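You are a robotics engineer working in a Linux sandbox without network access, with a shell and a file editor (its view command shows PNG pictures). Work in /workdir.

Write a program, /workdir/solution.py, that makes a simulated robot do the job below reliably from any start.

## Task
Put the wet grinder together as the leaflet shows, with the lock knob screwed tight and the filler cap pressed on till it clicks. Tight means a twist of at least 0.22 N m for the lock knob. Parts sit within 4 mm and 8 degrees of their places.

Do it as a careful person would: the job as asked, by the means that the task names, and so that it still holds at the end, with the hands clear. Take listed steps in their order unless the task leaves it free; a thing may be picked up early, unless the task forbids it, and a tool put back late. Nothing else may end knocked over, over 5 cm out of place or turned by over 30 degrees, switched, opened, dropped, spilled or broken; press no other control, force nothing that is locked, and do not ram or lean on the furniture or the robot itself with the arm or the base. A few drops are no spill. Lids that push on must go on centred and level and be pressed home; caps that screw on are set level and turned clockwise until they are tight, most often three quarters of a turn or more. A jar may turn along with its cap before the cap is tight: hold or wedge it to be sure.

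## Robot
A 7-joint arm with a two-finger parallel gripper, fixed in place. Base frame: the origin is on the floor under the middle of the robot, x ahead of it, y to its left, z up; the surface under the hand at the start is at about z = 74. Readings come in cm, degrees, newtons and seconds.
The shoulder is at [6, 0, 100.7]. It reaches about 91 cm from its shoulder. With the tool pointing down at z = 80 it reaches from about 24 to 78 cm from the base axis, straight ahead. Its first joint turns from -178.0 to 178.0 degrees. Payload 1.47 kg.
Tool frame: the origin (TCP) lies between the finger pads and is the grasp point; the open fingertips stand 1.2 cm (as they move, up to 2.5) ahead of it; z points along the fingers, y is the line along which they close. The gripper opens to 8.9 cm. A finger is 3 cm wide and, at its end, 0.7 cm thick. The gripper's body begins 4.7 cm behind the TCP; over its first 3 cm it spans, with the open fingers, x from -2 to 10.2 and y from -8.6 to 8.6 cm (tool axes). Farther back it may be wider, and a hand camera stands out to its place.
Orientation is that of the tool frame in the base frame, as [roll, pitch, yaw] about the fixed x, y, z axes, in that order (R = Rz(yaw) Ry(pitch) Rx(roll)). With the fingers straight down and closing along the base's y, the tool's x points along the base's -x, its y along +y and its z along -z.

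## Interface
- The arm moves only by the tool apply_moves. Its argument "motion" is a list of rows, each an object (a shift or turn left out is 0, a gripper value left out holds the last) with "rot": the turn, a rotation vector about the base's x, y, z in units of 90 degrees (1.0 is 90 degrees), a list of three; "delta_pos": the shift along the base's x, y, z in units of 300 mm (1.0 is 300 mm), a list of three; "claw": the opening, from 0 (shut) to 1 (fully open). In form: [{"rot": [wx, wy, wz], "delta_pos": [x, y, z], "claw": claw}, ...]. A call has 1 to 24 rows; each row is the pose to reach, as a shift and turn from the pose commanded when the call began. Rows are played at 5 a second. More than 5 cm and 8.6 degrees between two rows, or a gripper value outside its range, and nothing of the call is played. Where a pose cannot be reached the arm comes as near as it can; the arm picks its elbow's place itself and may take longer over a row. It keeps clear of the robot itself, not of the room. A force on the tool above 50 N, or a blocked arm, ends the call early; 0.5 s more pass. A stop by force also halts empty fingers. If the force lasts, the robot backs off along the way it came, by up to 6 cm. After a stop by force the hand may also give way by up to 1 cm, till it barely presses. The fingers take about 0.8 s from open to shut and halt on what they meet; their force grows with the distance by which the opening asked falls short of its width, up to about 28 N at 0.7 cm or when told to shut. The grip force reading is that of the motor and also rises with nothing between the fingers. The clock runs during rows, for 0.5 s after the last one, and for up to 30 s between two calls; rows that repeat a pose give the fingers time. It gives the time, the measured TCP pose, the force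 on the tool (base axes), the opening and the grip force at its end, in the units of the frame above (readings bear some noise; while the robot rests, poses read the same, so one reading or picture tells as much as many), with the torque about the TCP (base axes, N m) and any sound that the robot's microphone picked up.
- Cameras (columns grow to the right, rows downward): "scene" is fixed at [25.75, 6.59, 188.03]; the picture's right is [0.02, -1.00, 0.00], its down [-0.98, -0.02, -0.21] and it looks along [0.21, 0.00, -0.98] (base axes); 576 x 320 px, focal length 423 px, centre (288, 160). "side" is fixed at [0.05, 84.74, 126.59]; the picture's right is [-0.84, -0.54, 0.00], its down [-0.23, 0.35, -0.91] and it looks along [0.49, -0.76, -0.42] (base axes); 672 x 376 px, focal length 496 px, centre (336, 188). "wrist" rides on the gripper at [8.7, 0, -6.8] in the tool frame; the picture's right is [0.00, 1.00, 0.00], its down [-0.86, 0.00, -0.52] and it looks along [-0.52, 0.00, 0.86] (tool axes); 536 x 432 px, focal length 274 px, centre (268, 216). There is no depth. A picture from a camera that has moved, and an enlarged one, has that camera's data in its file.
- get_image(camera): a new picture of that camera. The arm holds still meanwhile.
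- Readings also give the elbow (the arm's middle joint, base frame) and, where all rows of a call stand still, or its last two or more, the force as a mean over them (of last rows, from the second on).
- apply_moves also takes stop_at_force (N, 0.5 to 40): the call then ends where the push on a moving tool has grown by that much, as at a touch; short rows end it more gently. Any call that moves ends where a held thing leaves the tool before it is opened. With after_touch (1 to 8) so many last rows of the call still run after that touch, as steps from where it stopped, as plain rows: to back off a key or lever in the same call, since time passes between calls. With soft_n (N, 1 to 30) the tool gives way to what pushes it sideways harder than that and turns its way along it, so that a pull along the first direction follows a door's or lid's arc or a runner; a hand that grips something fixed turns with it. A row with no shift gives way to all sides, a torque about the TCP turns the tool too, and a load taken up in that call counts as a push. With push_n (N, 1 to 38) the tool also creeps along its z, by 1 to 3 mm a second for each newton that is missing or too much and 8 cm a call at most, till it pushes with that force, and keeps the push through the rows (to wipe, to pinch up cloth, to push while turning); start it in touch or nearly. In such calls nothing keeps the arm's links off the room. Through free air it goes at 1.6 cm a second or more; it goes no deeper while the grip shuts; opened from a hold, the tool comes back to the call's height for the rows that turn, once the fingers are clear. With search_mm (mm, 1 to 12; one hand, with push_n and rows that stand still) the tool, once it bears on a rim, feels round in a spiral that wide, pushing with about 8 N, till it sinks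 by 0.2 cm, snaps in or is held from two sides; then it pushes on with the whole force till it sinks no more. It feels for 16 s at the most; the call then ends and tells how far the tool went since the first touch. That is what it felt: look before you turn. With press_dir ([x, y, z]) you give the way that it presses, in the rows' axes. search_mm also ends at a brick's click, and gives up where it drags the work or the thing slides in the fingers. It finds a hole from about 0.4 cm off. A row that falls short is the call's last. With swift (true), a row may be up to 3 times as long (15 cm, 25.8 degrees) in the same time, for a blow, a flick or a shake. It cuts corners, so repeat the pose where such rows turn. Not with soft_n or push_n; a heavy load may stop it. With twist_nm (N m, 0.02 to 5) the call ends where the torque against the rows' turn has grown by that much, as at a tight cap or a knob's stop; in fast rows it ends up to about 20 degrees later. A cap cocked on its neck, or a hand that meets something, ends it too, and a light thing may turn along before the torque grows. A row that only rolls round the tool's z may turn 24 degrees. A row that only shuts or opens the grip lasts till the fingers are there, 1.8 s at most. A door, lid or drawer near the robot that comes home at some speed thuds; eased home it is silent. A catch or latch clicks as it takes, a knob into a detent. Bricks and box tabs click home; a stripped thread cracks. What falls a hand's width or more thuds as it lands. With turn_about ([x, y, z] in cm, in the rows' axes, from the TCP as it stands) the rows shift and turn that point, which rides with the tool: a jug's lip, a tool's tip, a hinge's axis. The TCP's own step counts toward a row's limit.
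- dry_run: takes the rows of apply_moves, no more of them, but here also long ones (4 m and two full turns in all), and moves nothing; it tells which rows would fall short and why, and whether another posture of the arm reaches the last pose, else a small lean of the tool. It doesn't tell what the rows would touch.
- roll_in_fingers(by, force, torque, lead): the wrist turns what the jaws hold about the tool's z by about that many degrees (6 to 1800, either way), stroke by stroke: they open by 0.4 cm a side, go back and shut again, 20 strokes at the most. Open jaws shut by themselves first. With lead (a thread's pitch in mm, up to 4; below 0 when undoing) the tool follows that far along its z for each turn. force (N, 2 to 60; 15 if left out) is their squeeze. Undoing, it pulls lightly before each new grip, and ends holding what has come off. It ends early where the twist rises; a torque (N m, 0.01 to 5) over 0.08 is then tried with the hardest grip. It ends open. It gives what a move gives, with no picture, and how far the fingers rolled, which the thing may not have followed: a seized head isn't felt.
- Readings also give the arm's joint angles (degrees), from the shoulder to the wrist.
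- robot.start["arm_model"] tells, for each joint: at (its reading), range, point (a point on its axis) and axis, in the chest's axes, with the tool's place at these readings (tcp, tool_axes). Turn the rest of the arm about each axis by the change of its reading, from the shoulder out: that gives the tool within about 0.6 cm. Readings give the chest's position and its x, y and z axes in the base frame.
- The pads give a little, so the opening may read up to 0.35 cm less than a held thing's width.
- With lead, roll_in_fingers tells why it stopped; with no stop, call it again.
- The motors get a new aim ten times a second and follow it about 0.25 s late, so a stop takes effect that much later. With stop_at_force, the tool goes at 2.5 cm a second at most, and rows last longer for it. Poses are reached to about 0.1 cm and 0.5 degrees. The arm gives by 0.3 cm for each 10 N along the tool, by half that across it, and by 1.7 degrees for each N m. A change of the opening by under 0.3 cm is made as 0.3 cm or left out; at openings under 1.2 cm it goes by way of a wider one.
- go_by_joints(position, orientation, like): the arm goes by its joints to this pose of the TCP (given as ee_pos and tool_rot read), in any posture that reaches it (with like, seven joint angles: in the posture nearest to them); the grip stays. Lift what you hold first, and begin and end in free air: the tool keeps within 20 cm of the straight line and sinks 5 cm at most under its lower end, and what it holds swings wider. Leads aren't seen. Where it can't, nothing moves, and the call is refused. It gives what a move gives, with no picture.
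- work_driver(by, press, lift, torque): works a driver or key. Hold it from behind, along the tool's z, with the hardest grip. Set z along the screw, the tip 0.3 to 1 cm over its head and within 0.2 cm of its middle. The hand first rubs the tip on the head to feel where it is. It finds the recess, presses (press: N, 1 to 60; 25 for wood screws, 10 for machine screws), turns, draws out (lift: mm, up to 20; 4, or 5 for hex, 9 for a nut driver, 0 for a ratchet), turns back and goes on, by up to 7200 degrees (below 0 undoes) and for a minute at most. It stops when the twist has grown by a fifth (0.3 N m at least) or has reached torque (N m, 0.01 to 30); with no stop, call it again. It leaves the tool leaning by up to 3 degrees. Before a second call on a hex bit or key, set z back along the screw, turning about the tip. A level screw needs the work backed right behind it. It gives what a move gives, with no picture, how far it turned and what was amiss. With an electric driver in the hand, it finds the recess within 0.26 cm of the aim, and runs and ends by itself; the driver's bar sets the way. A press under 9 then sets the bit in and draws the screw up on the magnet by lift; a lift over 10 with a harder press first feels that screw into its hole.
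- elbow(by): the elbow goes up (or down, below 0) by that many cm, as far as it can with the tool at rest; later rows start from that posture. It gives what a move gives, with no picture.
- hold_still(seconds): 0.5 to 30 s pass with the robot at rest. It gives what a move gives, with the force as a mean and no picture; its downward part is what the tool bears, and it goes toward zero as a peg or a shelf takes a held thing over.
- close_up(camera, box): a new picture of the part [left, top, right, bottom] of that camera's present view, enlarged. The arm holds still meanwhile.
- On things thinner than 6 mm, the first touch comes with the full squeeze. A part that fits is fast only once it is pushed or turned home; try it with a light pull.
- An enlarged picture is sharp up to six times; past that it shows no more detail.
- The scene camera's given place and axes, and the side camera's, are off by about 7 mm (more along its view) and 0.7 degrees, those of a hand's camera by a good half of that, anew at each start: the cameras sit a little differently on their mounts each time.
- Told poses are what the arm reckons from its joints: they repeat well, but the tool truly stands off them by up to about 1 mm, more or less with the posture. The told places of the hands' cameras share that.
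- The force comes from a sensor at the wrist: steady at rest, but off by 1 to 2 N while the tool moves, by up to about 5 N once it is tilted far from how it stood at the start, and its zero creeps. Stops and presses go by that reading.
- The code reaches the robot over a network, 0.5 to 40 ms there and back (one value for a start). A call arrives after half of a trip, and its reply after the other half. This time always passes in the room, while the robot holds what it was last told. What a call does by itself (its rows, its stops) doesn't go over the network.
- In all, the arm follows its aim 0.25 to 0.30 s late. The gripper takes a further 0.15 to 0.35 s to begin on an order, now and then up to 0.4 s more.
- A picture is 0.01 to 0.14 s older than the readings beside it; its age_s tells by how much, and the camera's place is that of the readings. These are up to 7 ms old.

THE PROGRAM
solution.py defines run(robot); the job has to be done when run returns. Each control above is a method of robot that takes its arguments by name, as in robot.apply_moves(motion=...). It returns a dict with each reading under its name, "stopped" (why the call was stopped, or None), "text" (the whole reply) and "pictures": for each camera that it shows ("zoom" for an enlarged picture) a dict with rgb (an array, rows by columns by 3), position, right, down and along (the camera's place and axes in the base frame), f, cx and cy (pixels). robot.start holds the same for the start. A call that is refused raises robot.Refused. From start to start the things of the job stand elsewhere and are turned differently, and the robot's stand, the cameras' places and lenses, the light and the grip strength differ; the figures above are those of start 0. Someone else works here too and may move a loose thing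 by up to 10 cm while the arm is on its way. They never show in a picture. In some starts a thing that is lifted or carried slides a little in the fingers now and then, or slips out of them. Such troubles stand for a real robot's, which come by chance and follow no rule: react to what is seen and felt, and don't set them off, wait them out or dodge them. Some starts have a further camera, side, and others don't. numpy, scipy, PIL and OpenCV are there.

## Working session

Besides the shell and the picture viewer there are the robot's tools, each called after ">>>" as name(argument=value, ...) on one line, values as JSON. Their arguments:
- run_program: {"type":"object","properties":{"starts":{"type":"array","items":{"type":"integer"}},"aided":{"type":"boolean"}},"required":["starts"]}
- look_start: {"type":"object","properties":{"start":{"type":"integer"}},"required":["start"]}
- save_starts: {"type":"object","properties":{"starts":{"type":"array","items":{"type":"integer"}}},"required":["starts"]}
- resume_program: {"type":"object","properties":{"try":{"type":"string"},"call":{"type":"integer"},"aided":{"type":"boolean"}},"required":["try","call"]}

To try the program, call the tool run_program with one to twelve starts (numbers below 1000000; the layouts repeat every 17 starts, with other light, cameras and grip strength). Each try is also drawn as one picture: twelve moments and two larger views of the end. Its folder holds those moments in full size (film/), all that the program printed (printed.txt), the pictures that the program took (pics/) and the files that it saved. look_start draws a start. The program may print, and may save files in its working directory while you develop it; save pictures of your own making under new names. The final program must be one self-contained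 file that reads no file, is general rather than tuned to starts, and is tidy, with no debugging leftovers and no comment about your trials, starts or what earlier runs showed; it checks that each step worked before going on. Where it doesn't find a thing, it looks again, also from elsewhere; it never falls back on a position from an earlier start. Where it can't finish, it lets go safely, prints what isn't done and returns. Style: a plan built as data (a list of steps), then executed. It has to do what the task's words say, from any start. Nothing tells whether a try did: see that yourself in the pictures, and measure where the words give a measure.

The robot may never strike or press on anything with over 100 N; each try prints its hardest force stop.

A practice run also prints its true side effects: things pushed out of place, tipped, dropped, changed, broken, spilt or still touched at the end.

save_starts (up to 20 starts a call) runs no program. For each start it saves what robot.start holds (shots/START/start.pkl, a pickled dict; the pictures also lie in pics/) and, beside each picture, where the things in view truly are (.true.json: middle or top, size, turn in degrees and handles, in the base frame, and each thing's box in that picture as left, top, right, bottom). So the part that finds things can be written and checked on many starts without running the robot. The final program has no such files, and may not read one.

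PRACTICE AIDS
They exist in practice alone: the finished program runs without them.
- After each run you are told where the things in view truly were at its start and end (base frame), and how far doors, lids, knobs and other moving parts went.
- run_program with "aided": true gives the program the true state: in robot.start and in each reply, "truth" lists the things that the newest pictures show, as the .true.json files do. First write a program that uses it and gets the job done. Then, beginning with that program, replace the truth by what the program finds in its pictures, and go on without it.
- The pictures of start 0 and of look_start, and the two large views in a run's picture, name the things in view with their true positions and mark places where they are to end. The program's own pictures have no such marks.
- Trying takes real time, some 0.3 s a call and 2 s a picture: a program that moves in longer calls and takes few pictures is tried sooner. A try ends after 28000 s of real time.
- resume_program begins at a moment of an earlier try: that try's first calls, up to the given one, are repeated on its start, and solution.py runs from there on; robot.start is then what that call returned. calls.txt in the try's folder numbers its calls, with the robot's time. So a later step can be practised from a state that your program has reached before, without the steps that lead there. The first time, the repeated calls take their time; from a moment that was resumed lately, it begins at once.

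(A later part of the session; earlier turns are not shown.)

View /workdir/dev/m1.png

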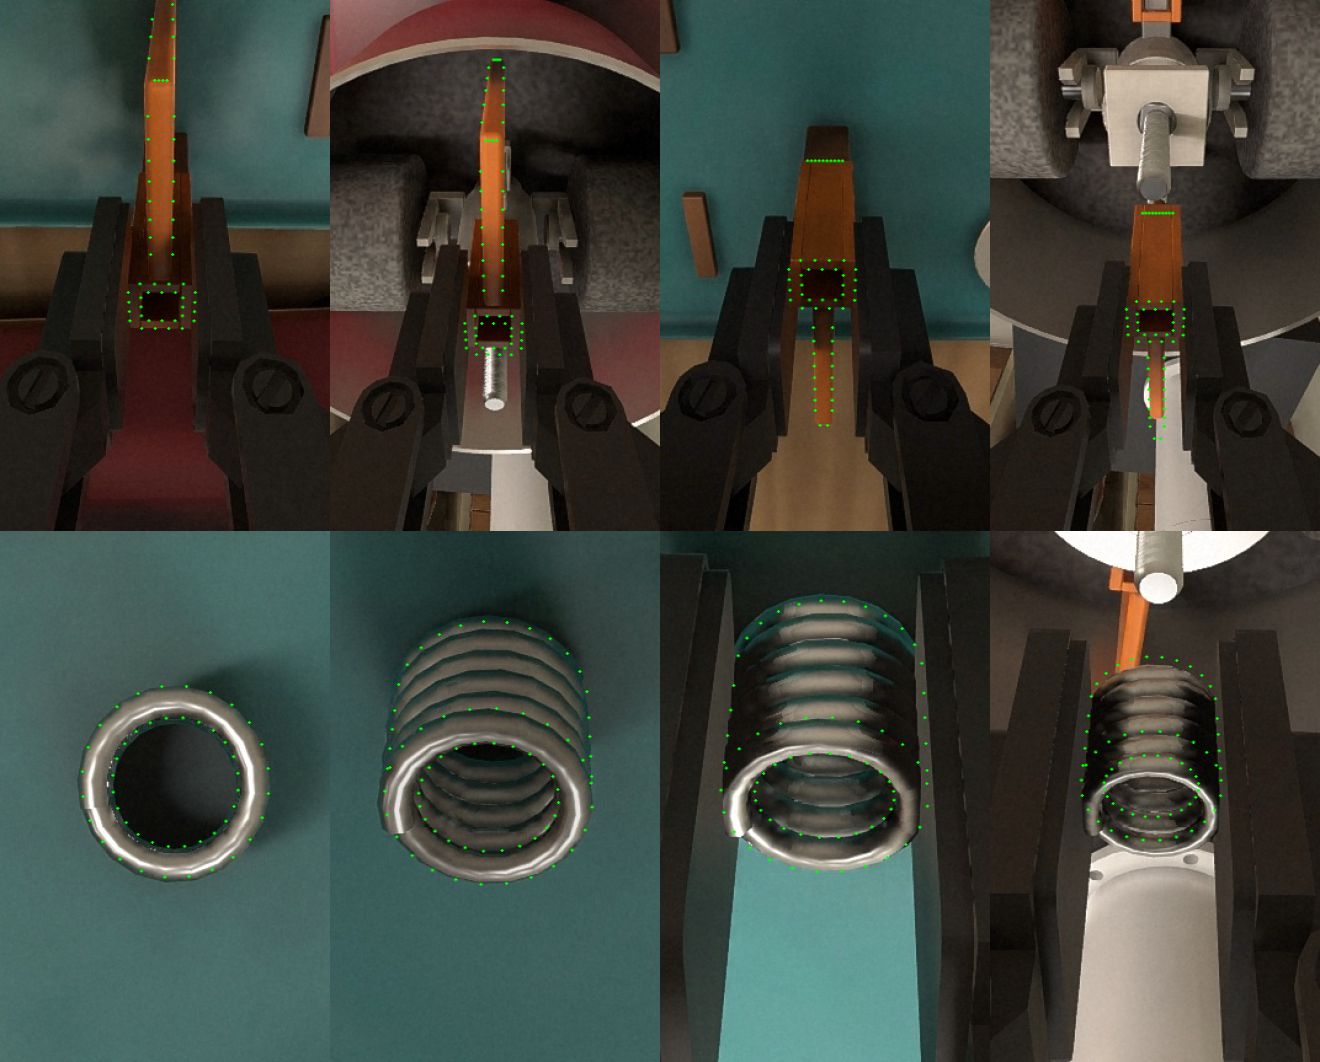

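```bash
cd /workdir/dev; wc -l src/*.py; cat src/a_geo.py src/b_shapes.py
```

```text
   97 src/a_geo.py
  237 src/b_shapes.py
  171 src/c_vision.py
  182 src/d_arm.py
  220 src/e_bench.py
  274 src/f_work.py
   11 src/g_run.py
 1192 total
"""Put the wet grinder together as its leaflet shows.

Every part is found with the wrist camera by fitting its outline, picked with a grip that is
checked against a height map of the table, lowered onto its seat under a force guard and
looked at again once it is released.  Lengths are in cm, angles in degrees; a pose is a 4x4 matrix.
"""
from dataclasses import dataclass
from itertools import product
from typing import Callable, Optional

import cv2
import numpy as np
from numpy.linalg import inv, norm
from scipy.spatial.transform import Rotation

TABLE = 74.0
SHOULDER = np.array([6.0, 0.0, 100.7])
FULL_OPENING = 8.89
UP = np.array([0.0, 0.0, 1.0])


class Trouble(Exception):
    """Something did not work out; the step may be tried again."""


# ---------------------------------------------------------------- poses

def rigid(place, rotation):
    pose = np.eye(4)
    pose[:3, :3], pose[:3, 3] = rotation.as_matrix(), place
    return pose


def frame(place=(0, 0, 0), yaw=0.0, pitch=0.0, roll=0.0):
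    return rigid(place, Rotation.from_euler('xyz', [roll, pitch, yaw], degrees=True))


def nudge(change):
    """The pose given by a shift and a rotation vector."""
    return rigid(change[:3], Rotation.from_rotvec(np.radians(change[3:6])))


def turn_between(start, goal):
    return np.degrees(Rotation.from_matrix(goal[:3, :3] @ start[:3, :3].T).as_rotvec())


def mapped(pose, points):
    return np.asarray(points, float) @ pose[:3, :3].T + pose[:3, 3]


def shifted(pose, shift):
    return frame(shift) @ pose


def lifted(pose, height):
    return shifted(pose, height * UP)


def swung(pose, pivot, turn):
    """The pose after a rotation (as a vector) about a point."""
    return nudge([*pivot, *turn]) @ shifted(pose, -np.asarray(pivot))


def wrap(angle):
    return (angle + 180.0) % 360.0 - 180.0


def direction(angle):
    return np.array([np.cos(np.radians(angle)), np.sin(np.radians(angle)), 0.0])


def angle_of(vector):
    return np.degrees(np.arctan2(vector[1], vector[0]))


def yaw_of(pose):
    return wrap(angle_of(pose[:, 1]) - 90.0)


def bearing(place):
    return angle_of(place - SHOULDER)


def distance(pose, other):
    return norm(pose[:3, 3] - other[:3, 3])


def hand(place, heading, pitch=0.0):
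    """A tool pose with the fingers down.  The camera looks toward heading; pitch lowers it."""
    return frame(place, heading, 180.0 - pitch)


def fingertip(opening):
    """How far the fingertips stand ahead of the TCP."""
    return np.sqrt(5.5 ** 2 - (opening / 2 - 0.9) ** 2) - 3.0


# ---------------------------------------------------------------- shapes
# An outline is an array of points with their tangents, as seen from an eye in the thing's frame.

def arc(radius, z, count=36, span=(0, 360), lobes=0.0):
    a = np.radians(span[0] + (span[1] - span[0]) * (np.arange(count) + 0.5) / count)
    outward, along = np.c_[np.cos(a), np.sin(a), 0 * a], np.c_[-np.sin(a), np.cos(a), 0 * a]
    r = (radius + lobes * np.cos(6 * a))[:, None]
    return np.c_[r * outward + z * UP, r * along - 6 * lobes * np.sin(6 * a)[:, None] * outward]


def stroke(start, end, count=5, inset=0.15):
    start, run = np.array(start, float), np.subtract(end, start)
    share = np.linspace(inset, 1 - inset, count)[:, None]
    return np.c_[start + share * run, np.tile(run, (count, 1))]


def rectangle(half_x, half_y, z, middle=(0, 0), count=5, inset=0.18):
    corners = [(middle[0] + i * half_x, middle[1] + j * half_y, z)
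               for i, j in ((1, 1), (-1, 1), (-1, -1), (1, -1))]
    return np.vstack([stroke(corners[k - 1], corners[k], count, inset) for k in range(4)])


def near_side(radius, eye, share=1.0):
    """The span of angles of an upright cylinder that an eye sees."""
    half = share * np.degrees(np.arccos(min(1.0, radius / max(norm(eye[:2]), 1e-6))))
    return angle_of(eye) - half, angle_of(eye) + half


def flanks(radius, top, bottom, eye, count=3, foot=0):
    """The sides of an upright cylinder, and the near arc of its foot, where the eye sees them."""
    if norm(eye[:2]) < radius + 0.15 * abs(eye[2]):
        return np.zeros((0, 6))
    span = near_side(radius, eye)
    sides = [stroke(radius * direction(a) + top * UP, radius * direction(a) + bottom * UP, count)
             for a in span]
    return np.vstack(sides + [arc(radius, bottom, foot, span)] if foot else sides)


def ring_outline(eye):
    return np.vstack([arc(2.66, 0), arc(1.11, 0, 18), flanks(2.67, 0, -1.2, eye, 2, 10)])


def drum_outline(eye):
    return np.vstack([arc(1.327, 0, 24), arc(0.908, 0, 24), arc(10.1, 2.4, 24)])


def washer_outline(eye):
    return np.vstack([arc(1.373, 0), arc(0.889, 0, 24)])


def holder_outline(eye):
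    pegs = [rectangle(0.387, 0.387, -1.347, (x, 0), 2, 0.3) for x in (-3.6, 3.6)]
    prongs = [rectangle(0.2, 0.244, -1.9, (x, y), 1, 0.5) for x in (-1.094, 1.094) for y in (-3.25, 3.25)]
    return np.vstack([rectangle(1.636, 1.636, 0, count=7), arc(0.642, 0, 10), *pegs, *prongs])


def stone_outline(eye):
    """The axle lies along x, with the button toward -x."""
    eye = eye[[1, 2, 0]]
    edges = [stroke(3.8 * direction(a) - 2 * UP, 3.8 * direction(a) + 2 * UP, 8) for a in near_side(3.8, eye)]
    edges += [arc(3.72, end, 14, near_side(3.8, eye, 0.8)) for end in (-2.0, 2.0)]
    if eye[2] < -5.0:
        edges += [arc(0.79, -3.55, 16), arc(0.9, -3.0, 6, near_side(0.9, eye, 0.8))]
    elif eye[2] < 4.0:
        edges += [arc(0.87, end, 7, near_side(0.9, eye, 0.8)) for end in (-3.53, -3.0)]
    return np.vstack(edges)[:, [2, 0, 1, 5, 3, 4]]


def wiper_outline(eye):
    """The origin is the top of the sleeve; the blade lies along x."""
    edges = [stroke((0.8, y, -0.1), (5.6, y, -0.1), 8) for y in (-0.233, 0.233)]
    edges += [rectangle(0.74, 0.74, 0, count=4), rectangle(0.469, 0.469, 0, count=3),
              stroke((5.58, -0.15, -0.1), (5.58, 0.15, -0.1), 2)]
    if eye[0] < -4:
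        edges += [stroke((-0.74, -0.74, -4.3), (-0.74, 0.74, -4.3), 10)]
    if eye[0] > 7:
        edges += [stroke((5.58, y, -0.1), (5.58, y, -6.6), 5) for y in (-0.233, 0.233)]
        edges += [stroke((5.58, -0.15, z), (5.58, 0.15, z), 4) for z in (-0.1, -6.6)]
    return np.vstack(edges)


def plate_outline(eye):
    return np.vstack([arc(2.841, -1.189), arc(1.141, 0, 24), arc(0.449, 0, 18)])


def spring_outline(eye):
    """Both sides of the wire in the top turn, and its outer side in the bottom one."""
    def wire(turn, side):
        across = np.cross(turn[:, 3:], eye - turn[:, :3])
        return np.c_[turn[:, :3] + side * 0.14 * across / norm(across, axis=1, keepdims=True), turn[:, 3:]]
    top, sides = arc(0.72, -0.24, 24), flanks(0.86, -0.3, -1.6, eye, 4)
    foot = [wire(arc(0.72, -1.66, 12, near_side(0.86, eye)), 1)] if len(sides) else []
    return np.vstack([wire(top, 1), wire(top, -1), sides, *foot])


def knob_outline(eye):
    return np.vstack([arc(1.9, -0.15, 48, lobes=0.075), flanks(1.9, -0.3, -2.2, eye, 2, 10)])


def lid_outline(eye):
    return np.vstack([arc(2.5, 0), arc(2.187, 0), arc(10.6, -7.0, 24)])


def cap_outline(eye):
    return np.vstack([arc(2.8, -0.1, 48), flanks(2.81, -0.2, -1.4, eye, 2, 14)])


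def tray_outline(eye):
    return rectangle(20.92, 9.92, 1.2, count=14, inset=0.1)


def grinder_outline(eye):
    """The origin is on the table under the spindle; the motor lies toward x."""
    sides = [stroke((-9.5, y, z), (19, y, z), 16, 0) for y in (-11.03, 11.03) for z in [6.7 if eye[1] / y < 1 else 1]]
    return np.vstack([*sides, stroke((-10.9, -11, 6.7), (-10.9, 11, 6.7), 12), arc(0.85, 17, 10),
                      stroke((20.2, -8, 13), (20.2, 8, 13), 10), stroke((12.3, -8, 7.4), (12.3, 8, 7.4), 12)])


def stud_outline(eye):
    """The origin is the tip of the spindle."""
    return np.vstack([arc(0.3, 0, 24), flanks(0.4, -0.3, -2.5, eye, 5)])


def post(radius, top, bottom=None, count=24):
    ends = (top,) if bottom is None else (top, bottom)
    return np.vstack([arc(radius, z, count)[:, :3] for z in ends])


def block(xs, ys, zs, spacing=1.0):
    """Points on the faces of a box."""
    axes = [np.linspace(a, b, int(abs(b - a) / spacing) + 2) for a, b in (xs, ys, zs)]
    points = np.stack(np.meshgrid(*axes), -1).reshape(-1, 3)
    return points[((points == points.min(0)) | (points == points.max(0))).any(1)]


def wall(inner, outer, top, bottom, count=36):
    rims = np.stack([arc(r, z, count)[:, :3] for r in (inner, outer) for z in (top, bottom)], 1)
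    return [np.vstack([rims[k - 1], rims[k]]) for k in range(count)]


def hue_between(low, high, least_saturation):
    return lambda hue, saturation, value: ((hue - low) % 360 < (high - low) % 360) & (saturation > least_saturation)


def neutral(low, high, most_saturation=0.42):
    """Greys, with the value given relative to the picture's median."""
    return lambda hue, saturation, value: (saturation < most_saturation) & (value > low) & (value < high)


@dataclass(frozen=True)
class Grip:
    """The fingertips reach depth below the origin, which lies offset toward the camera on the pads."""
    depth: float
    pitch: float = 0.0
    offset: float = 0.0
    heading: float = 0.0


@dataclass(frozen=True, eq=False)
class Kind:
    outline: Callable
    colour: Callable
    face: np.ndarray            # points that show the colour
    solids: list                # convex point sets that enclose it
    height: float               # of the origin above what it stands on
    size: float                 # the radius of a close picture
    period: float = 0.0         # it looks the same after this turn; 0 if it is round
    width: float = 0.0          # between the fingers
    gap: float = 1.2            # the fingers open by this much more
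    grips: tuple = ()
    step: float = 0.2           # of the grid on which it is sought
    twins: tuple = ()           # poses, in its own frame, that are easily mistaken for it

    def tool(self, grip):
        """The pose of the tool in the part's frame."""
        return hand(-grip.depth * UP, grip.heading, grip.pitch) @ frame((-grip.offset, 0, -fingertip(self.width)))

    def alike(self):
        """The turns that leave it looking the same."""
        return [frame(yaw=a) for a in np.arange(0, 360, self.period or 6)]


def leaning(depth, low_corner):
    """Upright and leaning grips whose lowest finger corner stays above the depth low_corner."""
    grips = [Grip(depth)]
    for pitch in (-10, -20, -30, 15):
        dip = 0.75 * np.sin(np.radians(abs(pitch)))
        grips.append(Grip(min(depth, low_corner - dip), pitch, 0.8 * np.sign(pitch)))
    return tuple(grips)


RED, ORANGE, TEAL = hue_between(335, 14, 0.35), hue_between(8, 35, 0.62), hue_between(150, 205, 0.3)
DARK, GREY, PALE = neutral(0.0, 1.0), neutral(0.25, 1.8, 0.35), neutral(0.85, 9.0)

RING = Kind(ring_outline, DARK, post(1.9, 0, count=8), [post(2.7, 0, -1.2)], 1.2, 3.6, width=5.3, gap=0.7,
            grips=(Grip(0.8, 39, 1.15),))
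DRUM = Kind(drum_outline, PALE, post(1.12, 0, count=8),
            [post(1.1, 0), post(9.8, -6.5), *wall(10.0, 10.25, 2.4, -8.4)], 8.4, 2.6, width=2.7, gap=1.5,
            grips=(Grip(4.14, -27, -0.08),), step=0.25)
WASHER = Kind(washer_outline, PALE, post(1.13, 0, count=8), [post(1.38, 0, -0.5)], 1.3, 2.3, width=2.77,
              grips=leaning(0.6, 0.9))
HOLDER = Kind(holder_outline, PALE, post(1.15, 0, count=8),
              [block((-1.64, 1.64), (-1.64, 1.64), (0, -5.9)), post(1.92, -0.9), block((-4, 4), (-0.45, 0.45), (-1.35, -5.9)),
               block((-1.35, 1.35), (-3.5, 3.5), (-1.9, -5.9))], 5.9, 4.8, 180, width=3.84, gap=0.9,
              grips=(Grip(1.6),))
STONE = Kind(stone_outline, GREY, post(1.2, 3.7, count=8),
             [post(3.8, 2.1, -2.2)[:, [2, 0, 1]], post(0.9, -2.2, -3.55, 8)[:, [2, 0, 1]]], 3.85, 5.4, 360,
             width=7.58, gap=0.6, grips=(Grip(0.8, 0, -0.8),),
             step=0.3, twins=(frame(yaw=180),))
WIPER = Kind(wiper_outline, ORANGE, post(0.62, 0, count=8),
             [block((-0.74, 0.74), (-0.74, 0.74), (0, -4.3)), block((0.7, 5.6), (-0.25, 0.25), (0, -6.6))],
             6.6, 6.0, 360, width=1.48, gap=1.1, step=0.15,
             grips=(Grip(1.5, 0, 0.6, 0), Grip(1.5, 0, -0.6, 180), Grip(1.5, -15, 0.4, 0), Grip(1.5, -15, -0.6, 180)))
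PLATE = Kind(plate_outline, PALE, post(2.0, -1.19, count=8), [post(1.15, 0), post(2.85, -1.19, -1.7)], 1.7, 3.8,
             width=2.33, grips=leaning(0.95, 1.0))
SPRING = Kind(spring_outline, neutral(0.5, 9.0), post(0.75, -0.1, count=8), [post(0.9, 0, -1.8)], 1.8, 2.2,
              width=1.8, grips=leaning(1.3, 1.55), step=0.12)
KNOB = Kind(knob_outline, DARK, post(1.0, 0, count=8), [post(1.98, 0, -2.3)], 2.3, 3.0, 60, width=3.8, gap=1.4,
            grips=leaning(1.3, 1.9))
LID = Kind(lid_outline, neutral(0.9, 9.0, 0.5), post(2.35, 0, count=8),
           [post(2.5, 0), post(5.5, -1.5), post(8.0, -2.5), post(10.75, -4.0, -7.8, 48)], 7.8, 3.8, width=5.04,
           grips=leaning(1.1, 1.35), step=0.25)
CAP = Kind(cap_outline, RED, post(1.8, 0, count=8), [post(2.82, 0, -1.4)], 1.4, 3.8, width=5.62,
           grips=leaning(1.0, 1.22))
TRAY = Kind(tray_outline, TEAL, post(7.0, 0.4, count=12),
            [block((-21, 21), (y, y * 0.9), (0, 1.3), 50) for y in (-10, 10)]
            + [block((x, x * 0.95), (-10, 10), (0, 1.3), 50) for x in (-21, 21)], 0.0, 24.0, 180, step=0.8)
GRINDER = Kind(grinder_outline, RED, block((-8, 18), (-8, 8), (7.4, 7.4), 9),
               [block((-11.2, 21), (-11.2, 11.2), (0, 7.4), 50), block((12, 20.8), (-8.8, 8.8), (0, 15), 50),
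                post(0.85, 18.3), post(0.4, 23.3)], 0.0, 24.0, 360, step=0.8, twins=(frame((9.8, 0, 0), 180),))
STUD = Kind(stud_outline, PALE, post(0.12, 0, count=4), [], 23.3, 2.0, step=0.06)

TRAY_FLOOR = block((-21, 21), (-10, 10), (0, 0.4), 50)
WIPER_POST = block((-0.8, 0.8), (-0.8, 0.8), (-6.6, -1.6))
LEAFLET = [block((21 + z / 1.9, 48), (-34, 24), (0, z + 2), 99) for z in range(0, 28, 2)]   # in the tray's frame
```

```bash
cd /workdir/dev; cat src/c_vision.py src/d_arm.py
```

```text
# ---------------------------------------------------------------- seeing

def camera_of(picture):
    axes = np.array([picture['right'], picture['down'], picture['along']], float).T
    return rigid(picture['position'], Rotation.from_matrix(axes))


class View:
    """A picture with the pose of its camera and, for the wrist camera, of the fingers."""

    def __init__(self, picture, camera, tool=None, opening=0.0):
        self.rgb = picture['rgb'].astype(np.float32)
        self.smooth = cv2.GaussianBlur(self.rgb, (0, 0), 1.0)
        self.size = np.array(self.rgb.shape[1::-1])
        self.focal, self.middle = picture['f'], np.array([picture['cx'], picture['cy']]) - 0.5
        self.camera, self.tool, self.opening = camera, tool, opening

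    def project(self, points, camera=None):
        local = mapped(inv(self.camera if camera is None else camera), points)
        return self.middle + self.focal * local[..., :2] / np.maximum(local[..., 2:], 0.1)

    def scale(self, point):
        """Pixels per cm at a point."""
        return self.focal / max(mapped(inv(self.camera), point)[2], 1.0)

    def inside(self, pixels):
        return ((pixels > 3) & (pixels < self.size - 4)).all(-1)

    def shows(self, points):
        """Which points lie in the picture and are not behind a finger."""
        shown = self.inside(self.project(points))
        if self.tool is not None:
            eye, points = (mapped(inv(self.tool), p) for p in (self.camera[:3, 3], points))
            for x in (1.55, 0.5, -0.5, -1.55):
                share = (eye[0] - x) / np.maximum(eye[0] - points[:, 0], 1e-6)
                crossing = eye + share[:, None] * (points - eye)
                beside, behind = abs(crossing[:, 1]) - self.opening / 2, fingertip(self.opening) - crossing[:, 2]
                shown &= ~((share < 1) & (behind > 0) & (beside > 0.08) & (beside < np.maximum(1.4, behind - 1.5)))
        return shown

    def outline(self, kind, pose):
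        return kind.outline(mapped(inv(pose), self.camera[:3, 3]))

    def trace(self, points, tangents):
        """Pixels of points on an outline, and the unit normals there."""
        pixels = self.project(points)
        along = self.project(points + 1e-3 * tangents) - pixels
        along /= norm(along, axis=-1, keepdims=True) + 1e-12
        return pixels, along[..., ::-1] * (-1, 1)

    def sample(self, image, pixels):
        column, row = np.moveaxis(np.clip(np.rint(pixels), 0, self.size - 1).astype(int), -1, 0)
        return image[row, column] * self.inside(pixels)

    def mask(self, colour, spread):
        hue, saturation, value = cv2.split(cv2.cvtColor(self.smooth / 255, cv2.COLOR_RGB2HSV))
        mask = colour(hue, saturation, value / np.median(value)).astype(np.uint8)
        return cv2.dilate(mask, np.ones((2 * int(spread + 0.5) + 1,) * 2, np.uint8))

    def edge_field(self, blur):
        """Each pixel's edge normal at twice its angle, as a complex number that nears 1 at strong edges."""
        image = cv2.GaussianBlur(self.rgb, (0, 0), blur)
        slope = cv2.Sobel(image, cv2.CV_32F, 1, 0) + 1j * cv2.Sobel(image, cv2.CV_32F, 0, 1)
        field = (slope ** 2).sum(2) * (blur * 2.5 / 8) ** 2
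        contrast = np.sqrt(abs(field)) + 1e-6
        return field / contrast / (contrast + 25.0)

    def match(self, kind, pose, reach):
        """The outline's points in view, the edges found near them, their normals, and which were found."""
        outline = self.outline(kind, pose)
        outline = outline[self.shows(mapped(pose, outline[:, :3]))]
        pixels, normals = self.trace(mapped(pose, outline[:, :3]), outline[:, 3:] @ pose[:3, :3].T)
        if not len(pixels):
            return outline[:, :3], pixels, normals, np.zeros(0, bool)
        span = max(reach * self.scale(pose[:3, 3]), 1.5)
        offsets = np.arange(-span - 1.5, span + 1.6, 0.5)
        probes = pixels[:, None] + offsets[:, None] * normals[:, None]
        along = (normals[:, ::-1] * (1, -1))[:, None]
        profile = np.mean([cv2.remap(self.smooth, (probes + k * along).astype(np.float32), None, cv2.INTER_LINEAR,
                                     borderMode=cv2.BORDER_REPLICATE) for k in (-3, -1.5, 0, 1.5, 3)], 0)
        slope = norm(profile[:, 2:] - profile[:, :-2], axis=2)
        before, here, after, offsets = slope[:, :-2], slope[:, 1:-1], slope[:, 2:], offsets[2:-2]
        merit = ((here >= after) & (here > before)) * here * np.exp(-(offsets / span) ** 2)
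        best = np.arange(len(merit)), merit.argmax(1)
        offset = offsets[best[1]] + 0.25 * (before - after)[best] / np.minimum((before - 2 * here + after)[best], -1e-6)
        return outline[:, :3], pixels + offset[:, None] * normals, normals, merit[best] > 2.0


def search(view, kind, turns, places, step, coloured=True, count=1):
    """The (score, pose) pairs, among these turns and places, where the kind's outline best meets edges."""
    places = places[view.shows(places)]
    if not len(places):
        return []
    middle = np.median(places, 0)
    blur = 0.5 * step * view.scale(middle)
    if coloured:
        face = places[:, None] + mapped(turns[0], kind.face)
        places = places[view.sample(view.mask(kind.colour, blur), view.project(face)).mean(1) > 0.6]
    field, scores = view.edge_field(max(blur, 0.7)), []
    if not len(places):
        return []
    eye = view.camera[:3, 3] - middle if np.ptp(places, axis=0).max() < 5 else 30 * UP
    for turn in turns:
        outline = kind.outline(eye @ turn[:3, :3])
        pixels, normals = view.trace(places[:, None] + mapped(turn, outline[:, :3]), mapped(turn, outline[:, 3:]))
        agreement = (view.sample(field, pixels) * (normals[..., 0] - 1j * normals[..., 1]) ** 2).real
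        scores.append(agreement.sum(1) / np.maximum(view.inside(pixels).sum(1), 0.7 * len(outline)))
    scores, found = np.array(scores), []
    while len(found) < count and scores.max() > 0:
        turn, place = np.unravel_index(scores.argmax(), scores.shape)
        found.append((scores[turn, place], shifted(turns[turn], places[place])))
        scores[:, norm(places - places[place], axis=1) < 0.6 * kind.size] = 0
    return found


def fit(views, kind, pose, slack, reach=0.2, mount_slack=(0,) * 6, seeds=None):
    """Move the pose, and the camera's mount if allowed, till the outline lies on the edges in all views.

    The slacks tell how far each of three shifts and three turns is expected to be off; seeds tell where
    each view alone shows the thing.  Gives the pose, the share of the outline that met an edge in the
    worst view, and the change of the mount.
    """
    slack = np.r_[slack, mount_slack].astype(float)
    basis, change = np.diag(slack)[slack > 0], np.zeros((slack > 0).sum())

    def state(change):
        return pose @ nudge((change @ basis)[:6]), nudge((change @ basis)[6:])

    def misses(change):
        thing, mount = state(change)
        return [((view.project(mapped(thing, points), view.camera @ mount) - edges) * normals).sum(1)
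                / view.scale(thing[:3, 3]) for view, (points, edges, normals, _) in zip(views, matches)]

    for span in (reach, 0.6 * reach, max(0.35 * reach, 0.05), max(0.2 * reach, 0.04)):
        thing, mount = state(change)
        seeds = seeds or [view.camera @ inv(view.camera @ mount) @ thing for view in views]
        matches, seeds = [view.match(kind, seed, span) for view, seed in zip(views, seeds)], None
        found = np.concatenate([match[3] for match in matches])
        for _ in range(3):
            miss = np.concatenate(misses(change))
            slope = np.array([np.concatenate(misses(change + 1e-3 * e)) - miss for e in np.eye(len(change))]) / 1e-3
            weight = found / (1 + (3 * miss / span) ** 2) / 0.05 ** 2
            change -= np.linalg.solve(slope * weight @ slope.T + np.eye(len(change)), slope @ (weight * miss) + change)
    thing, mount = state(change)
    shares = [((abs(miss) < max(0.035, 1 / view.scale(thing[:3, 3]))) & match[3]).sum() / max(len(miss), 20)
              for view, match, miss in zip(views, matches, misses(change))]
    return thing, min(shares), mount


def likeness(view, kind, pose):
    """How well a view's edges run along the outline of a thing at this pose, from 0 to 1."""
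    place = pose[:3, 3]
    found = search(view, kind, [shifted(pose, -place)], place[None], 0.05, coloured=False)
    return found[0][0] if found else 0.0


def grid(middle, span, step, axes=np.eye(3)[:2]):
    ticks = np.arange(-int(span / step), int(span / step) + 1) * step
    return middle + np.stack(np.meshgrid(ticks, ticks), -1).reshape(-1, 2) @ axes


def refind(view, kind, pose, span, slack, yaw_span=0.0):
    """Look for a thing close to where it is expected; gives its pose and the quality of the fit."""
    step = max(span / 12, 0.06)
    turn = shifted(pose, -pose[:3, 3])
    turns = [frame(yaw=a) @ turn for a in (np.arange(-yaw_span, yaw_span + 1, 3.0) if kind.period else [0])]
    for _, start in search(view, kind, turns, grid(pose[:3, 3], span, step), step, coloured=False):
        return fit([view], kind, start, slack, 1.5 * step + 0.05)[:2]
    return pose, 0.0


# ---------------------------------------------------------------- room for the hand

class HeightMap:
    """The height of whatever stands on the table, with every solid widened by a margin."""
    CORNER, CELL, CELLS = np.array([-25.0, -100.0]), 0.1, (2000, 1350)

    def __init__(self, solids, margin, table):
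        self.heights = np.full(self.CELLS, table, np.float32)
        for solid in sorted(solids, key=lambda points: points[:, 2].max()):
            hull, top = cv2.convexHull(self.cells(solid)), float(solid[:, 2].max())
            cv2.fillConvexPoly(self.heights, hull, top)
            cv2.polylines(self.heights, [hull], True, top, max(1, round(2 * margin / self.CELL)))

    def cells(self, points):
        cells = np.rint((points[..., :2] - self.CORNER) / self.CELL)
        return np.clip(cells, 0, np.array(self.CELLS[::-1]) - 1).astype(np.int32)

    def under(self, points):
        cells = self.cells(points)
        return self.heights[cells[..., 1], cells[..., 0]]

    def gap(self, pose, points):
        points = mapped(pose, points)
        return (points[:, 2] - self.under(points)).min()


def finger_points(opening, spacing):
    y, tip = opening / 2, fingertip(opening)
    link = [block((-0.9, 0.9), (y + 1.2 + s, y + 1.9 + s), (tip - 3.7 - 1.15 * s,) * 2, spacing)
            for s in np.arange(0, 2.9, 0.4)]
    finger = np.vstack([block((-1.55, 1.55), (y, y + 0.7), (tip, tip - 1.15), spacing),
                        block((-1.55, 1.55), (y, y + 1.35), (tip - 1.15, tip - 4.3), spacing), *link])
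    return np.vstack([finger, finger * (1, -1, 1)])


HAND_POINTS = np.vstack([
    block((-2.0, 2.8), (-5, 5), (-4.7, -8), 0.8), block((-3.0, 3.3), (-5, 5), (-8.3, -15), 1.0),
    block((-5.7, -3.3), (-1.7, 1.7), (-8.3, -12.3), 0.8), block((-6, 6), (-6, 6), (-17, -29), 2.0),
    mapped(frame((9.3, 0, -8.6), pitch=-31), block(*[(-1.3, 1.3)] * 3, 0.8)),
    mapped(frame((5.8, 0, -11.0), pitch=-30), block((-2.8, 2.8), (-0.6, 0.6), (-0.5, 0.5), 0.8))])


def wrist_turn(pose):
    """Roughly the angle of the last joint at a tool pose."""
    return wrap(180.0 + bearing(pose[:3, 3]) - yaw_of(pose))


def reachable(pose, spare=0.0):
    place, along = pose[:3, 3], pose[:3, 2]
    outward = direction(bearing(place - 24.7 * along))
    across = outward - (outward @ along) * along
    wrist = place - 24.7 * along - 7.6 * across / norm(across) - SHOULDER
    return norm(wrist) < 63.5 + spare and wrist @ outward > 14 - 4 * spare


def comfortable(pose):
    return reachable(pose) and abs(wrist_turn(pose)) < (150 if pose[2, 2] < -0.97 else 135)


def blend(start, goal, wound=None):
    """A straight move as a function of its share, and its turn, the way round that the last joint allows."""
    wound = wrist_turn(start) if wound is None else wound
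    first, last = yaw_of(start), yaw_of(goal)
    needed = wound - wrist_turn(goal) + wrap(bearing(goal[:3, 3]) - bearing(start[:3, 3]))
    spin = needed + wrap(last - first - needed)
    lean = turn_between(frame(yaw=-first) @ start, frame(yaw=-last) @ goal)

    def at(share):
        pose = frame(yaw=first + share * spin) @ nudge([0, 0, 0, *share * lean]) @ frame(yaw=-first) @ start
        pose[:3, 3] = start[:3, 3] + share * (goal[:3, 3] - start[:3, 3])
        return pose
    return at, abs(spin) + norm(lean)


# ---------------------------------------------------------------- the arm

class Arm:
    def __init__(self, robot):
        self.robot, self.state, self.sounds = robot, robot.start, ''
        self.wrist = robot.start['pictures']['wrist']
        self.lens = inv(self.tool) @ camera_of(self.wrist)      # the camera in the tool's frame
        self.aim = self.tool                                    # the pose last commanded
        self.holding = None                                     # the width of what the fingers hold

    @property
    def tool(self):
        roll, pitch, yaw = self.state['tool_rot']
        return frame(self.state['ee_pos'], yaw, pitch, roll)

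    @property
    def opening(self):
        return self.state['width']

    def call(self, control, aim=None, **arguments):
        """Work one of the robot's controls, which is to end at aim; tells whether it was stopped early."""
        try:
            self.state = getattr(self.robot, control)(**arguments)
        except self.robot.Refused as refusal:
            raise Trouble(f'{control} was refused: {refusal}')
        stopped = self.state['stopped'] or ''
        self.aim = self.tool if stopped or aim is None else aim
        self.sounds += self.state['text'].partition('heard')[2].partition('\n')[0]
        if self.holding and ('left the tool' in stopped or self.opening < 0.8 * self.holding):
            self.holding = None
            raise Trouble('it slipped out of the fingers')
        return bool(stopped)

    def play(self, poses, **options):
        rows = [{'delta_pos': ((pose[:3, 3] - self.aim[:3, 3]) / 30).tolist(),
                 'rot': (turn_between(self.aim, pose) / 90).tolist()} for pose in poses]
        return self.call('apply_moves', poses[-1], motion=rows, **options)

    def move(self, goal, speed=3.5):
        """Go straight through free air to a pose, by at most speed cm a row, starting and ending softly."""
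        at, turn = blend(self.aim, goal, self.state['joint angles'][6])
        rows = int(1.5 * max(distance(self.aim, goal) / speed, turn / 8.0, 1.5)) + 1
        if rows > 23:
            self.move(at(0.5), speed)
            return self.move(goal, speed)
        path = [at(s * s * (3 - 2 * s)) for s in np.arange(rows + 1) / rows]
        if self.play(path[1:] + [goal]):
            raise Trouble(f'the arm was stopped: {self.state["stopped"]}')
        missed = distance(self.tool, goal)
        if missed > 1.0:
            self.play(path[-2::-1])
        if missed > 0.2 or norm(turn_between(self.tool, goal)) > 0.8:
            self.aim = self.tool
        if missed > 1.0:
            raise Trouble('the arm fell short of its aim')

    def unwind(self, goal):
        """Go to a pose in free air with the elbow up and the wrist untwisted."""
        self.call('go_by_joints', position=goal[:3, 3].tolist(),
                  orientation=Rotation.from_matrix(goal[:3, :3]).as_euler('xyz', degrees=True).tolist(),
                  like=[float(bearing(goal[:3, 3])), 0, 0, 100, 0, 85, float(wrist_turn(goal))])
        if distance(self.tool, goal) > 1.2:
            raise Trouble('the arm fell short of its aim')

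    def creep(self, goal, step=0.25, force=None):
        """Go straight up or down to a pose in even steps; tells whether the force guard stopped it."""
        rise = self.aim[2, 3] - goal[2, 3]
        rows = int(abs(rise) / step) + 1
        poses = [lifted(goal, rise * (1 - k / rows)) for k in range(1, rows + 1)]
        guard = {'stop_at_force': force} if force else {}
        return any(self.play(poses[first:first + 24], **guard) for first in range(0, rows, 24))

    def settle(self, goal):
        """Come down onto a pose from just above it, taking out the sideways error on the way."""
        self.creep(lifted(goal, 0.35), 0.3)
        self.aim = shifted(self.aim, (self.tool - self.aim)[:3, 3] * (1, 1, 0))
        self.creep(goal, 0.2)

    def feel(self, force):
        """Push down, feeling round for the way in."""
        self.call('apply_moves', motion=[{}] * 2, push_n=force, search_mm=3, press_dir=[0, 0, -1])

    def roll(self, angle, step, sink=0.0, **options):
        """Turn about the upright, clockwise below 0; tells whether the turn was stopped."""
        rows, place = int(abs(angle) / step) + 1, self.aim[:3, 3]
        return self.call('apply_moves', lifted(swung(self.aim, place, angle * UP), -sink), **options, motion=[
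            {'rot': [0, 0, angle / 90 * k / rows], 'delta_pos': [0, 0, -sink / 30 * k / rows]}
            for k in range(1, rows + 1)])

    def grip(self, opening):
        self.holding = None
        self.call('apply_moves', self.aim, motion=[{'claw': float(np.clip(opening / FULL_OPENING, 0, 1))}] * 2)

    def look(self, point=None, radius=0.0):
        """A wrist picture: the whole view, or enlarged round a point."""
        if point is None:
            picture = self.robot.get_image(camera='wrist')['pictures']['wrist']
        else:
            size = np.array(self.wrist['rgb'].shape[1::-1])
            local = mapped(inv(self.tool @ self.lens), point)
            scale = self.wrist['f'] / max(local[2], 1.0)
            half = size / 2 * np.clip(2 * radius * scale / size[1], 1 / 6, 1)
            middle = np.clip((self.wrist['cx'], self.wrist['cy']) + scale * local[:2], half, size - half)
            box = np.clip([middle - half, middle + half], 0, size).ravel().tolist()
            picture = self.robot.close_up(camera='wrist', box=box)['pictures']['zoom']
        return View(picture, self.tool @ self.lens, self.tool, self.opening)
```

```bash
cd /workdir/dev; cat src/e_bench.py
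```

```text
# ---------------------------------------------------------------- the bench: what stands where

@dataclass(eq=False)
class Thing:
    name: str
    kind: Kind
    pose: Optional[np.ndarray] = None       # where it was last seen
    seated: bool = False

    @property
    def place(self):
        return self.pose[:3, 3]


LARGE = (TRAY, GRINDER, DRUM, LID)
STANDING = (0.5, 0.5, 0.3, 0, 0, 4)     # the slack of a part that stands upright

# Turn of the hand, pitch, and where the spindle's tip then stands in the camera's frame.
CALIBRATION_VIEWS = [(0, 0, (0, 0, 16)), (60, -30, (-8, 0, 14)), (120, 0, (0, 0, 16)), (0, -25, (0, -8, 22)),
                     (-60, -30, (8, 0, 14)), (-120, 0, (0, 2.5, 15)), (0, 20, (0, -7, 14)), (0, 0, (0, -6, 13))]


class Bench:
    def __init__(self, robot, parts):
        self.robot, self.arm, self.table = robot, Arm(robot), TABLE
        self.tray, self.grinder, self.parts = Thing('tray', TRAY), Thing('grinder', GRINDER), parts
        self.spindle = Thing('spindle', STUD)
        self.posts, self.mistaken = [], []
        self.load, self.held = None, None       # the part in the fingers and its pose in the tool's frame

    # Moving about.

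    def heights(self, margin, without=None):
        things = [thing for thing in (self.tray, self.grinder, *self.parts)
                  if thing.pose is not None and thing not in (self.load, without)]
        solids = [mapped(thing.pose, solid) for thing in things for solid in thing.kind.solids] + self.posts
        if self.tray.pose is not None:
            solids += [mapped(self.tray.pose, solid) for solid in (TRAY_FLOOR, *LEAFLET)]
        return HeightMap(solids, margin, self.table)

    def floors(self):
        """The surfaces that a loose part can stand on."""
        solids = [mapped(self.tray.pose, TRAY_FLOOR), *(mapped(self.grinder.pose, s) for s in GRINDER.solids[:2])]
        solids += [mapped(drum.pose, DRUM.solids[1]) for drum in self.parts if drum.kind is DRUM and drum.seated]
        return HeightMap(solids, 0, self.table)

    def bulk(self):
        """Points on the hand and on what it holds, in the tool's frame."""
        points = [HAND_POINTS, finger_points(self.arm.opening, 1.0)]
        return np.vstack(points + [mapped(self.held, solid) for solid in (self.load.kind.solids if self.load else [])])

    def travel(self, goal, speed=3.5):
        """Go up, across and down to a pose, by the lowest route that keeps clear of everything."""
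        start, bulk = self.arm.tool, self.bulk()

        def ascent(pose, level):
            """The poses by which to rise from a pose to a level, drawing in where the arm is too short."""
            top = lifted(pose, max(0.0, level - pose[2, 3]))
            straight = drawn_in = top
            while not reachable(straight) and straight[2, 3] > pose[2, 3] + 0.5:
                straight = lifted(straight, -0.5)
            for _ in range(40):
                if reachable(drawn_in):
                    break
                drawn_in = shifted(drawn_in, -direction(bearing(top[:3, 3])))
            return [straight, drawn_in]

        def free(first, last):
            at, turn = blend(first, last)
            if norm((last - first)[:2, 3]) < 0.01 and turn < 0.1:
                return True
            shares = np.linspace(0, 1, int(max(distance(first, last), turn / 4)) + 2)
            return all(reachable(pose, 0.8) and room.gap(pose, bulk) > margin for pose in map(at, shares))

        for margin in (2.0, 1.0, 0.4):
            room = self.heights(margin)
            for level in np.arange(min(start[2, 3], goal[2, 3]), 126.0, 1.5):
                route = [start, *ascent(start, level), *ascent(goal, level)[::-1], goal]
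                if all(free(*leg) for leg in zip(route, route[1:])):
                    for first, last in zip(route, route[1:]):
                        if not np.allclose(first, last, atol=1e-3):
                            self.arm.move(last, speed)
                    return
        raise Trouble('there is no clear way for the hand')

    def sighting(self, point, tool, sight):
        """The tool pose, turned like this one, from which a point stands at sight in the camera's frame."""
        return shifted(tool, point - mapped(tool @ self.arm.lens, sight))

    def look_down(self, point, height, facing=None):
        """Bring the camera over a point, if possible with the picture's top or bottom toward facing."""
        room, bulk, options = self.heights(2.0), self.bulk(), []
        easy = bearing(point) + 180
        headings = [(abs(turn) / 40, easy + turn) for turn in range(-120, 121, 30)]
        headings += [] if facing is None else [(-6, facing), (-6, facing + 180)]
        for (cost, heading), pitch, rise, back in product(headings, (-18, -28), (0, 4, 8, 14), (0, 5, 10, 20)):
            eye = point + (height + rise) * UP - back * direction(bearing(point))
            cost += rise + 1.5 * back + (pitch if height > 40 else -pitch) / 10
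            options.append((cost, self.sighting(eye, hand(eye, heading, pitch), 0 * UP)))
        for _, tool in sorted(options, key=lambda option: option[0]):
            if comfortable(tool) and room.gap(tool, bulk) > 2.0:
                return self.travel(tool)
        raise Trouble('there is no place to look from')

    # Finding things.

    def candidates(self, view, kind, around, span):
        """The likeliest (merit, pose) pairs for a thing of this kind in a view."""
        places, found = grid(around, span, kind.step), []
        places[:, 2] = kind.height + (self.table if kind in LARGE else self.floors().under(places))
        turns = [frame(yaw=a) for a in np.arange(0, kind.period or 1, 4 if kind in LARGE else 8)]
        slack = (1, 1, 0.01, 0, 0, 5 * bool(kind.period)) if kind in LARGE else STANDING
        for _, pose in search(view, kind, turns, places, kind.step, count=4):
            for start in [pose, *(pose @ twin for twin in kind.twins)]:
                fitted, quality, _ = fit([view], kind, start, slack, 1.5 * kind.step)
                found.append((quality * likeness(view, kind, fitted), fitted))
        return found

    def identify(self, view, things, around, span):
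        """Give each of these things the best free match that the view has; gives those that got none."""
        offers = [(merit, pose, kind) for kind in dict.fromkeys(thing.kind for thing in things)
                  for merit, pose in self.candidates(view, kind, around, span) if merit > 0.2]
        missing = list(things)
        for _, pose, kind in sorted(offers, key=lambda offer: -offer[0]):
            taken = [part.pose for part in self.parts if part.pose is not None and part not in missing]
            taken += [place for other, place in self.mistaken if other is kind]
            thing = next((thing for thing in missing if thing.kind is kind), None)
            if thing and (kind in (TRAY, GRINDER) or all(distance(pose, other) > 1.8 for other in taken)):
                thing.pose = pose
                missing.remove(thing)
        return missing

    def find(self, things, lookouts):
        """Look down from one place after another till all these things are found."""
        for point, height, radius, facing in lookouts:
            self.look_down(point, height, facing)
            things = self.identify(self.arm.look(point, radius), things, point, 1.3 * radius)
            if not things:
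                return
        raise Trouble('not found: ' + ', '.join(thing.name for thing in things))

    def survey(self):
        """Take up an easy posture, find everything, and learn how the camera sits on the hand."""
        picture = self.robot.get_image(camera='scene')['pictures']['scene']
        view = View(picture, camera_of(picture))
        foot = SHOULDER * (1, 1, 0) + self.table * UP
        shown = [offer for kind in (GRINDER, TRAY) for offer in sorted(
            self.candidates(view, kind, foot, 75), key=lambda offer: -offer[0])[:1] if offer[0] > 0.1]
        angle = bearing(shown[0][1][:3, 3]) if shown else 0.0
        self.arm.unwind(hand(SHOULDER + 36 * direction(angle) + 16 * UP, angle + 180, -15))
        large = [self.tray, self.grinder] + [part for part in self.parts if part.kind in LARGE]
        self.find(large, [(foot + far * direction(angle + a), 48, 45, None)
                          for far, a in ((50, 5), (55, 25), (45, -20), (45, 50), (60, 0))])
        if self.tray.pose[:3, 0] @ direction(bearing(self.tray.place)) < 0:
            self.tray.pose = self.tray.pose @ frame(yaw=180)
        self.calibrate()
        self.find([part for part in self.parts if part not in large], self.lookouts())
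        self.posts = [mapped(part.pose, WIPER_POST) for part in self.parts if part.kind is WIPER]

    def lookouts(self):
        """Places from which to look for a small part: over the tray, then round about it."""
        spots = [(-9, 0), (10, 0), (0, -18), (-14, 14), (12, 14), (-16, -12), (12, -14)]
        return [(self.tray.place, 34, 19, yaw_of(self.tray.pose) + 90)] + [
            (mapped(self.tray.pose, (x, y, 0)), 27, 20, None) for x, y in spots]

    def calibrate(self):
        """Look at the spindle's tip from all sides: that tells its place and the camera's mount."""
        arm = self.arm
        for _ in range(3):
            self.find([self.grinder], [(mapped(self.grinder.pose, (3, y, 0)), 45, 30, None) for y in (0, 8, -8)])
            tip, views, seeds = self.grinder.pose @ frame(STUD.height * UP), [], []
            for turn, pitch, sight in CALIBRATION_VIEWS:
                tool = hand(0 * UP, bearing(tip[:3, 3]) + 180 + turn, pitch)
                tools = [self.sighting(tip[:3, 3], tool, np.multiply(sight, near)) for near in (1, 0.92, 0.84)]
                for tool in list(filter(comfortable, tools))[:1]:
                    self.travel(tool)
                    view = arm.look(tip[:3, 3], STUD.size)
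                    seed, quality = refind(view, STUD, tip, 1.2, (0.3, 0.3, 0.1, 0, 0, 0))
                    if quality > 0.6:
                        views, seeds = views + [view], seeds + [seed]
                        tip = np.mean(seeds, 0)
            if len(views) >= 5:
                tip, quality, mount = fit(views, STUD, tip, (1, 1, 1, 0, 0, 0), 0.15, (0.4,) * 3 + (0.5,) * 3, seeds)
                if quality > 0.4:
                    arm.lens, self.table = arm.lens @ mount, tip[2, 3] - STUD.height
                    self.spindle.pose, self.grinder.pose = tip, tip @ frame(-STUD.height * UP)
                    return
        raise Trouble('the spindle could not be measured')

    def track(self, view, around):
        """Notice loose parts that are no longer where they were; gives those not found again."""
        astray = []
        for part in self.parts:
            if not part.seated and part.pose is not None and view.shows(part.place[None])[0]:
                pose, quality = refind(view, part.kind, part.pose, 0.5, STANDING)
                if quality * likeness(view, part.kind, pose) < 0.12:
                    astray.append(part)
        return self.identify(view, astray, around, 22) if astray else []

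    def locate(self, part):
        """Measure a loose part from straight above; gives the close picture of it."""
        for _ in range(6):
            above = part.place
            self.look_down(above, 19)
            if part in self.track(self.arm.look(), above):
                self.find([part], [(above, 36, 28, None)] + self.lookouts())
            if norm(part.place - above) > 2.5:
                continue
            view = self.arm.look(part.place, part.kind.size)
            starts = [part.pose, *(part.pose @ twin for twin in part.kind.twins)]
            fits = [refind(view, part.kind, start, 0.8, STANDING, 6) for start in starts]
            pose, quality = max(fits, key=lambda found: found[1] * likeness(view, part.kind, found[0]))
            if quality > 0.55:
                part.pose = pose
                return view
            self.mistaken.append((part.kind, part.pose))
            self.find([part], self.lookouts())
        raise Trouble('it could not be measured')
```

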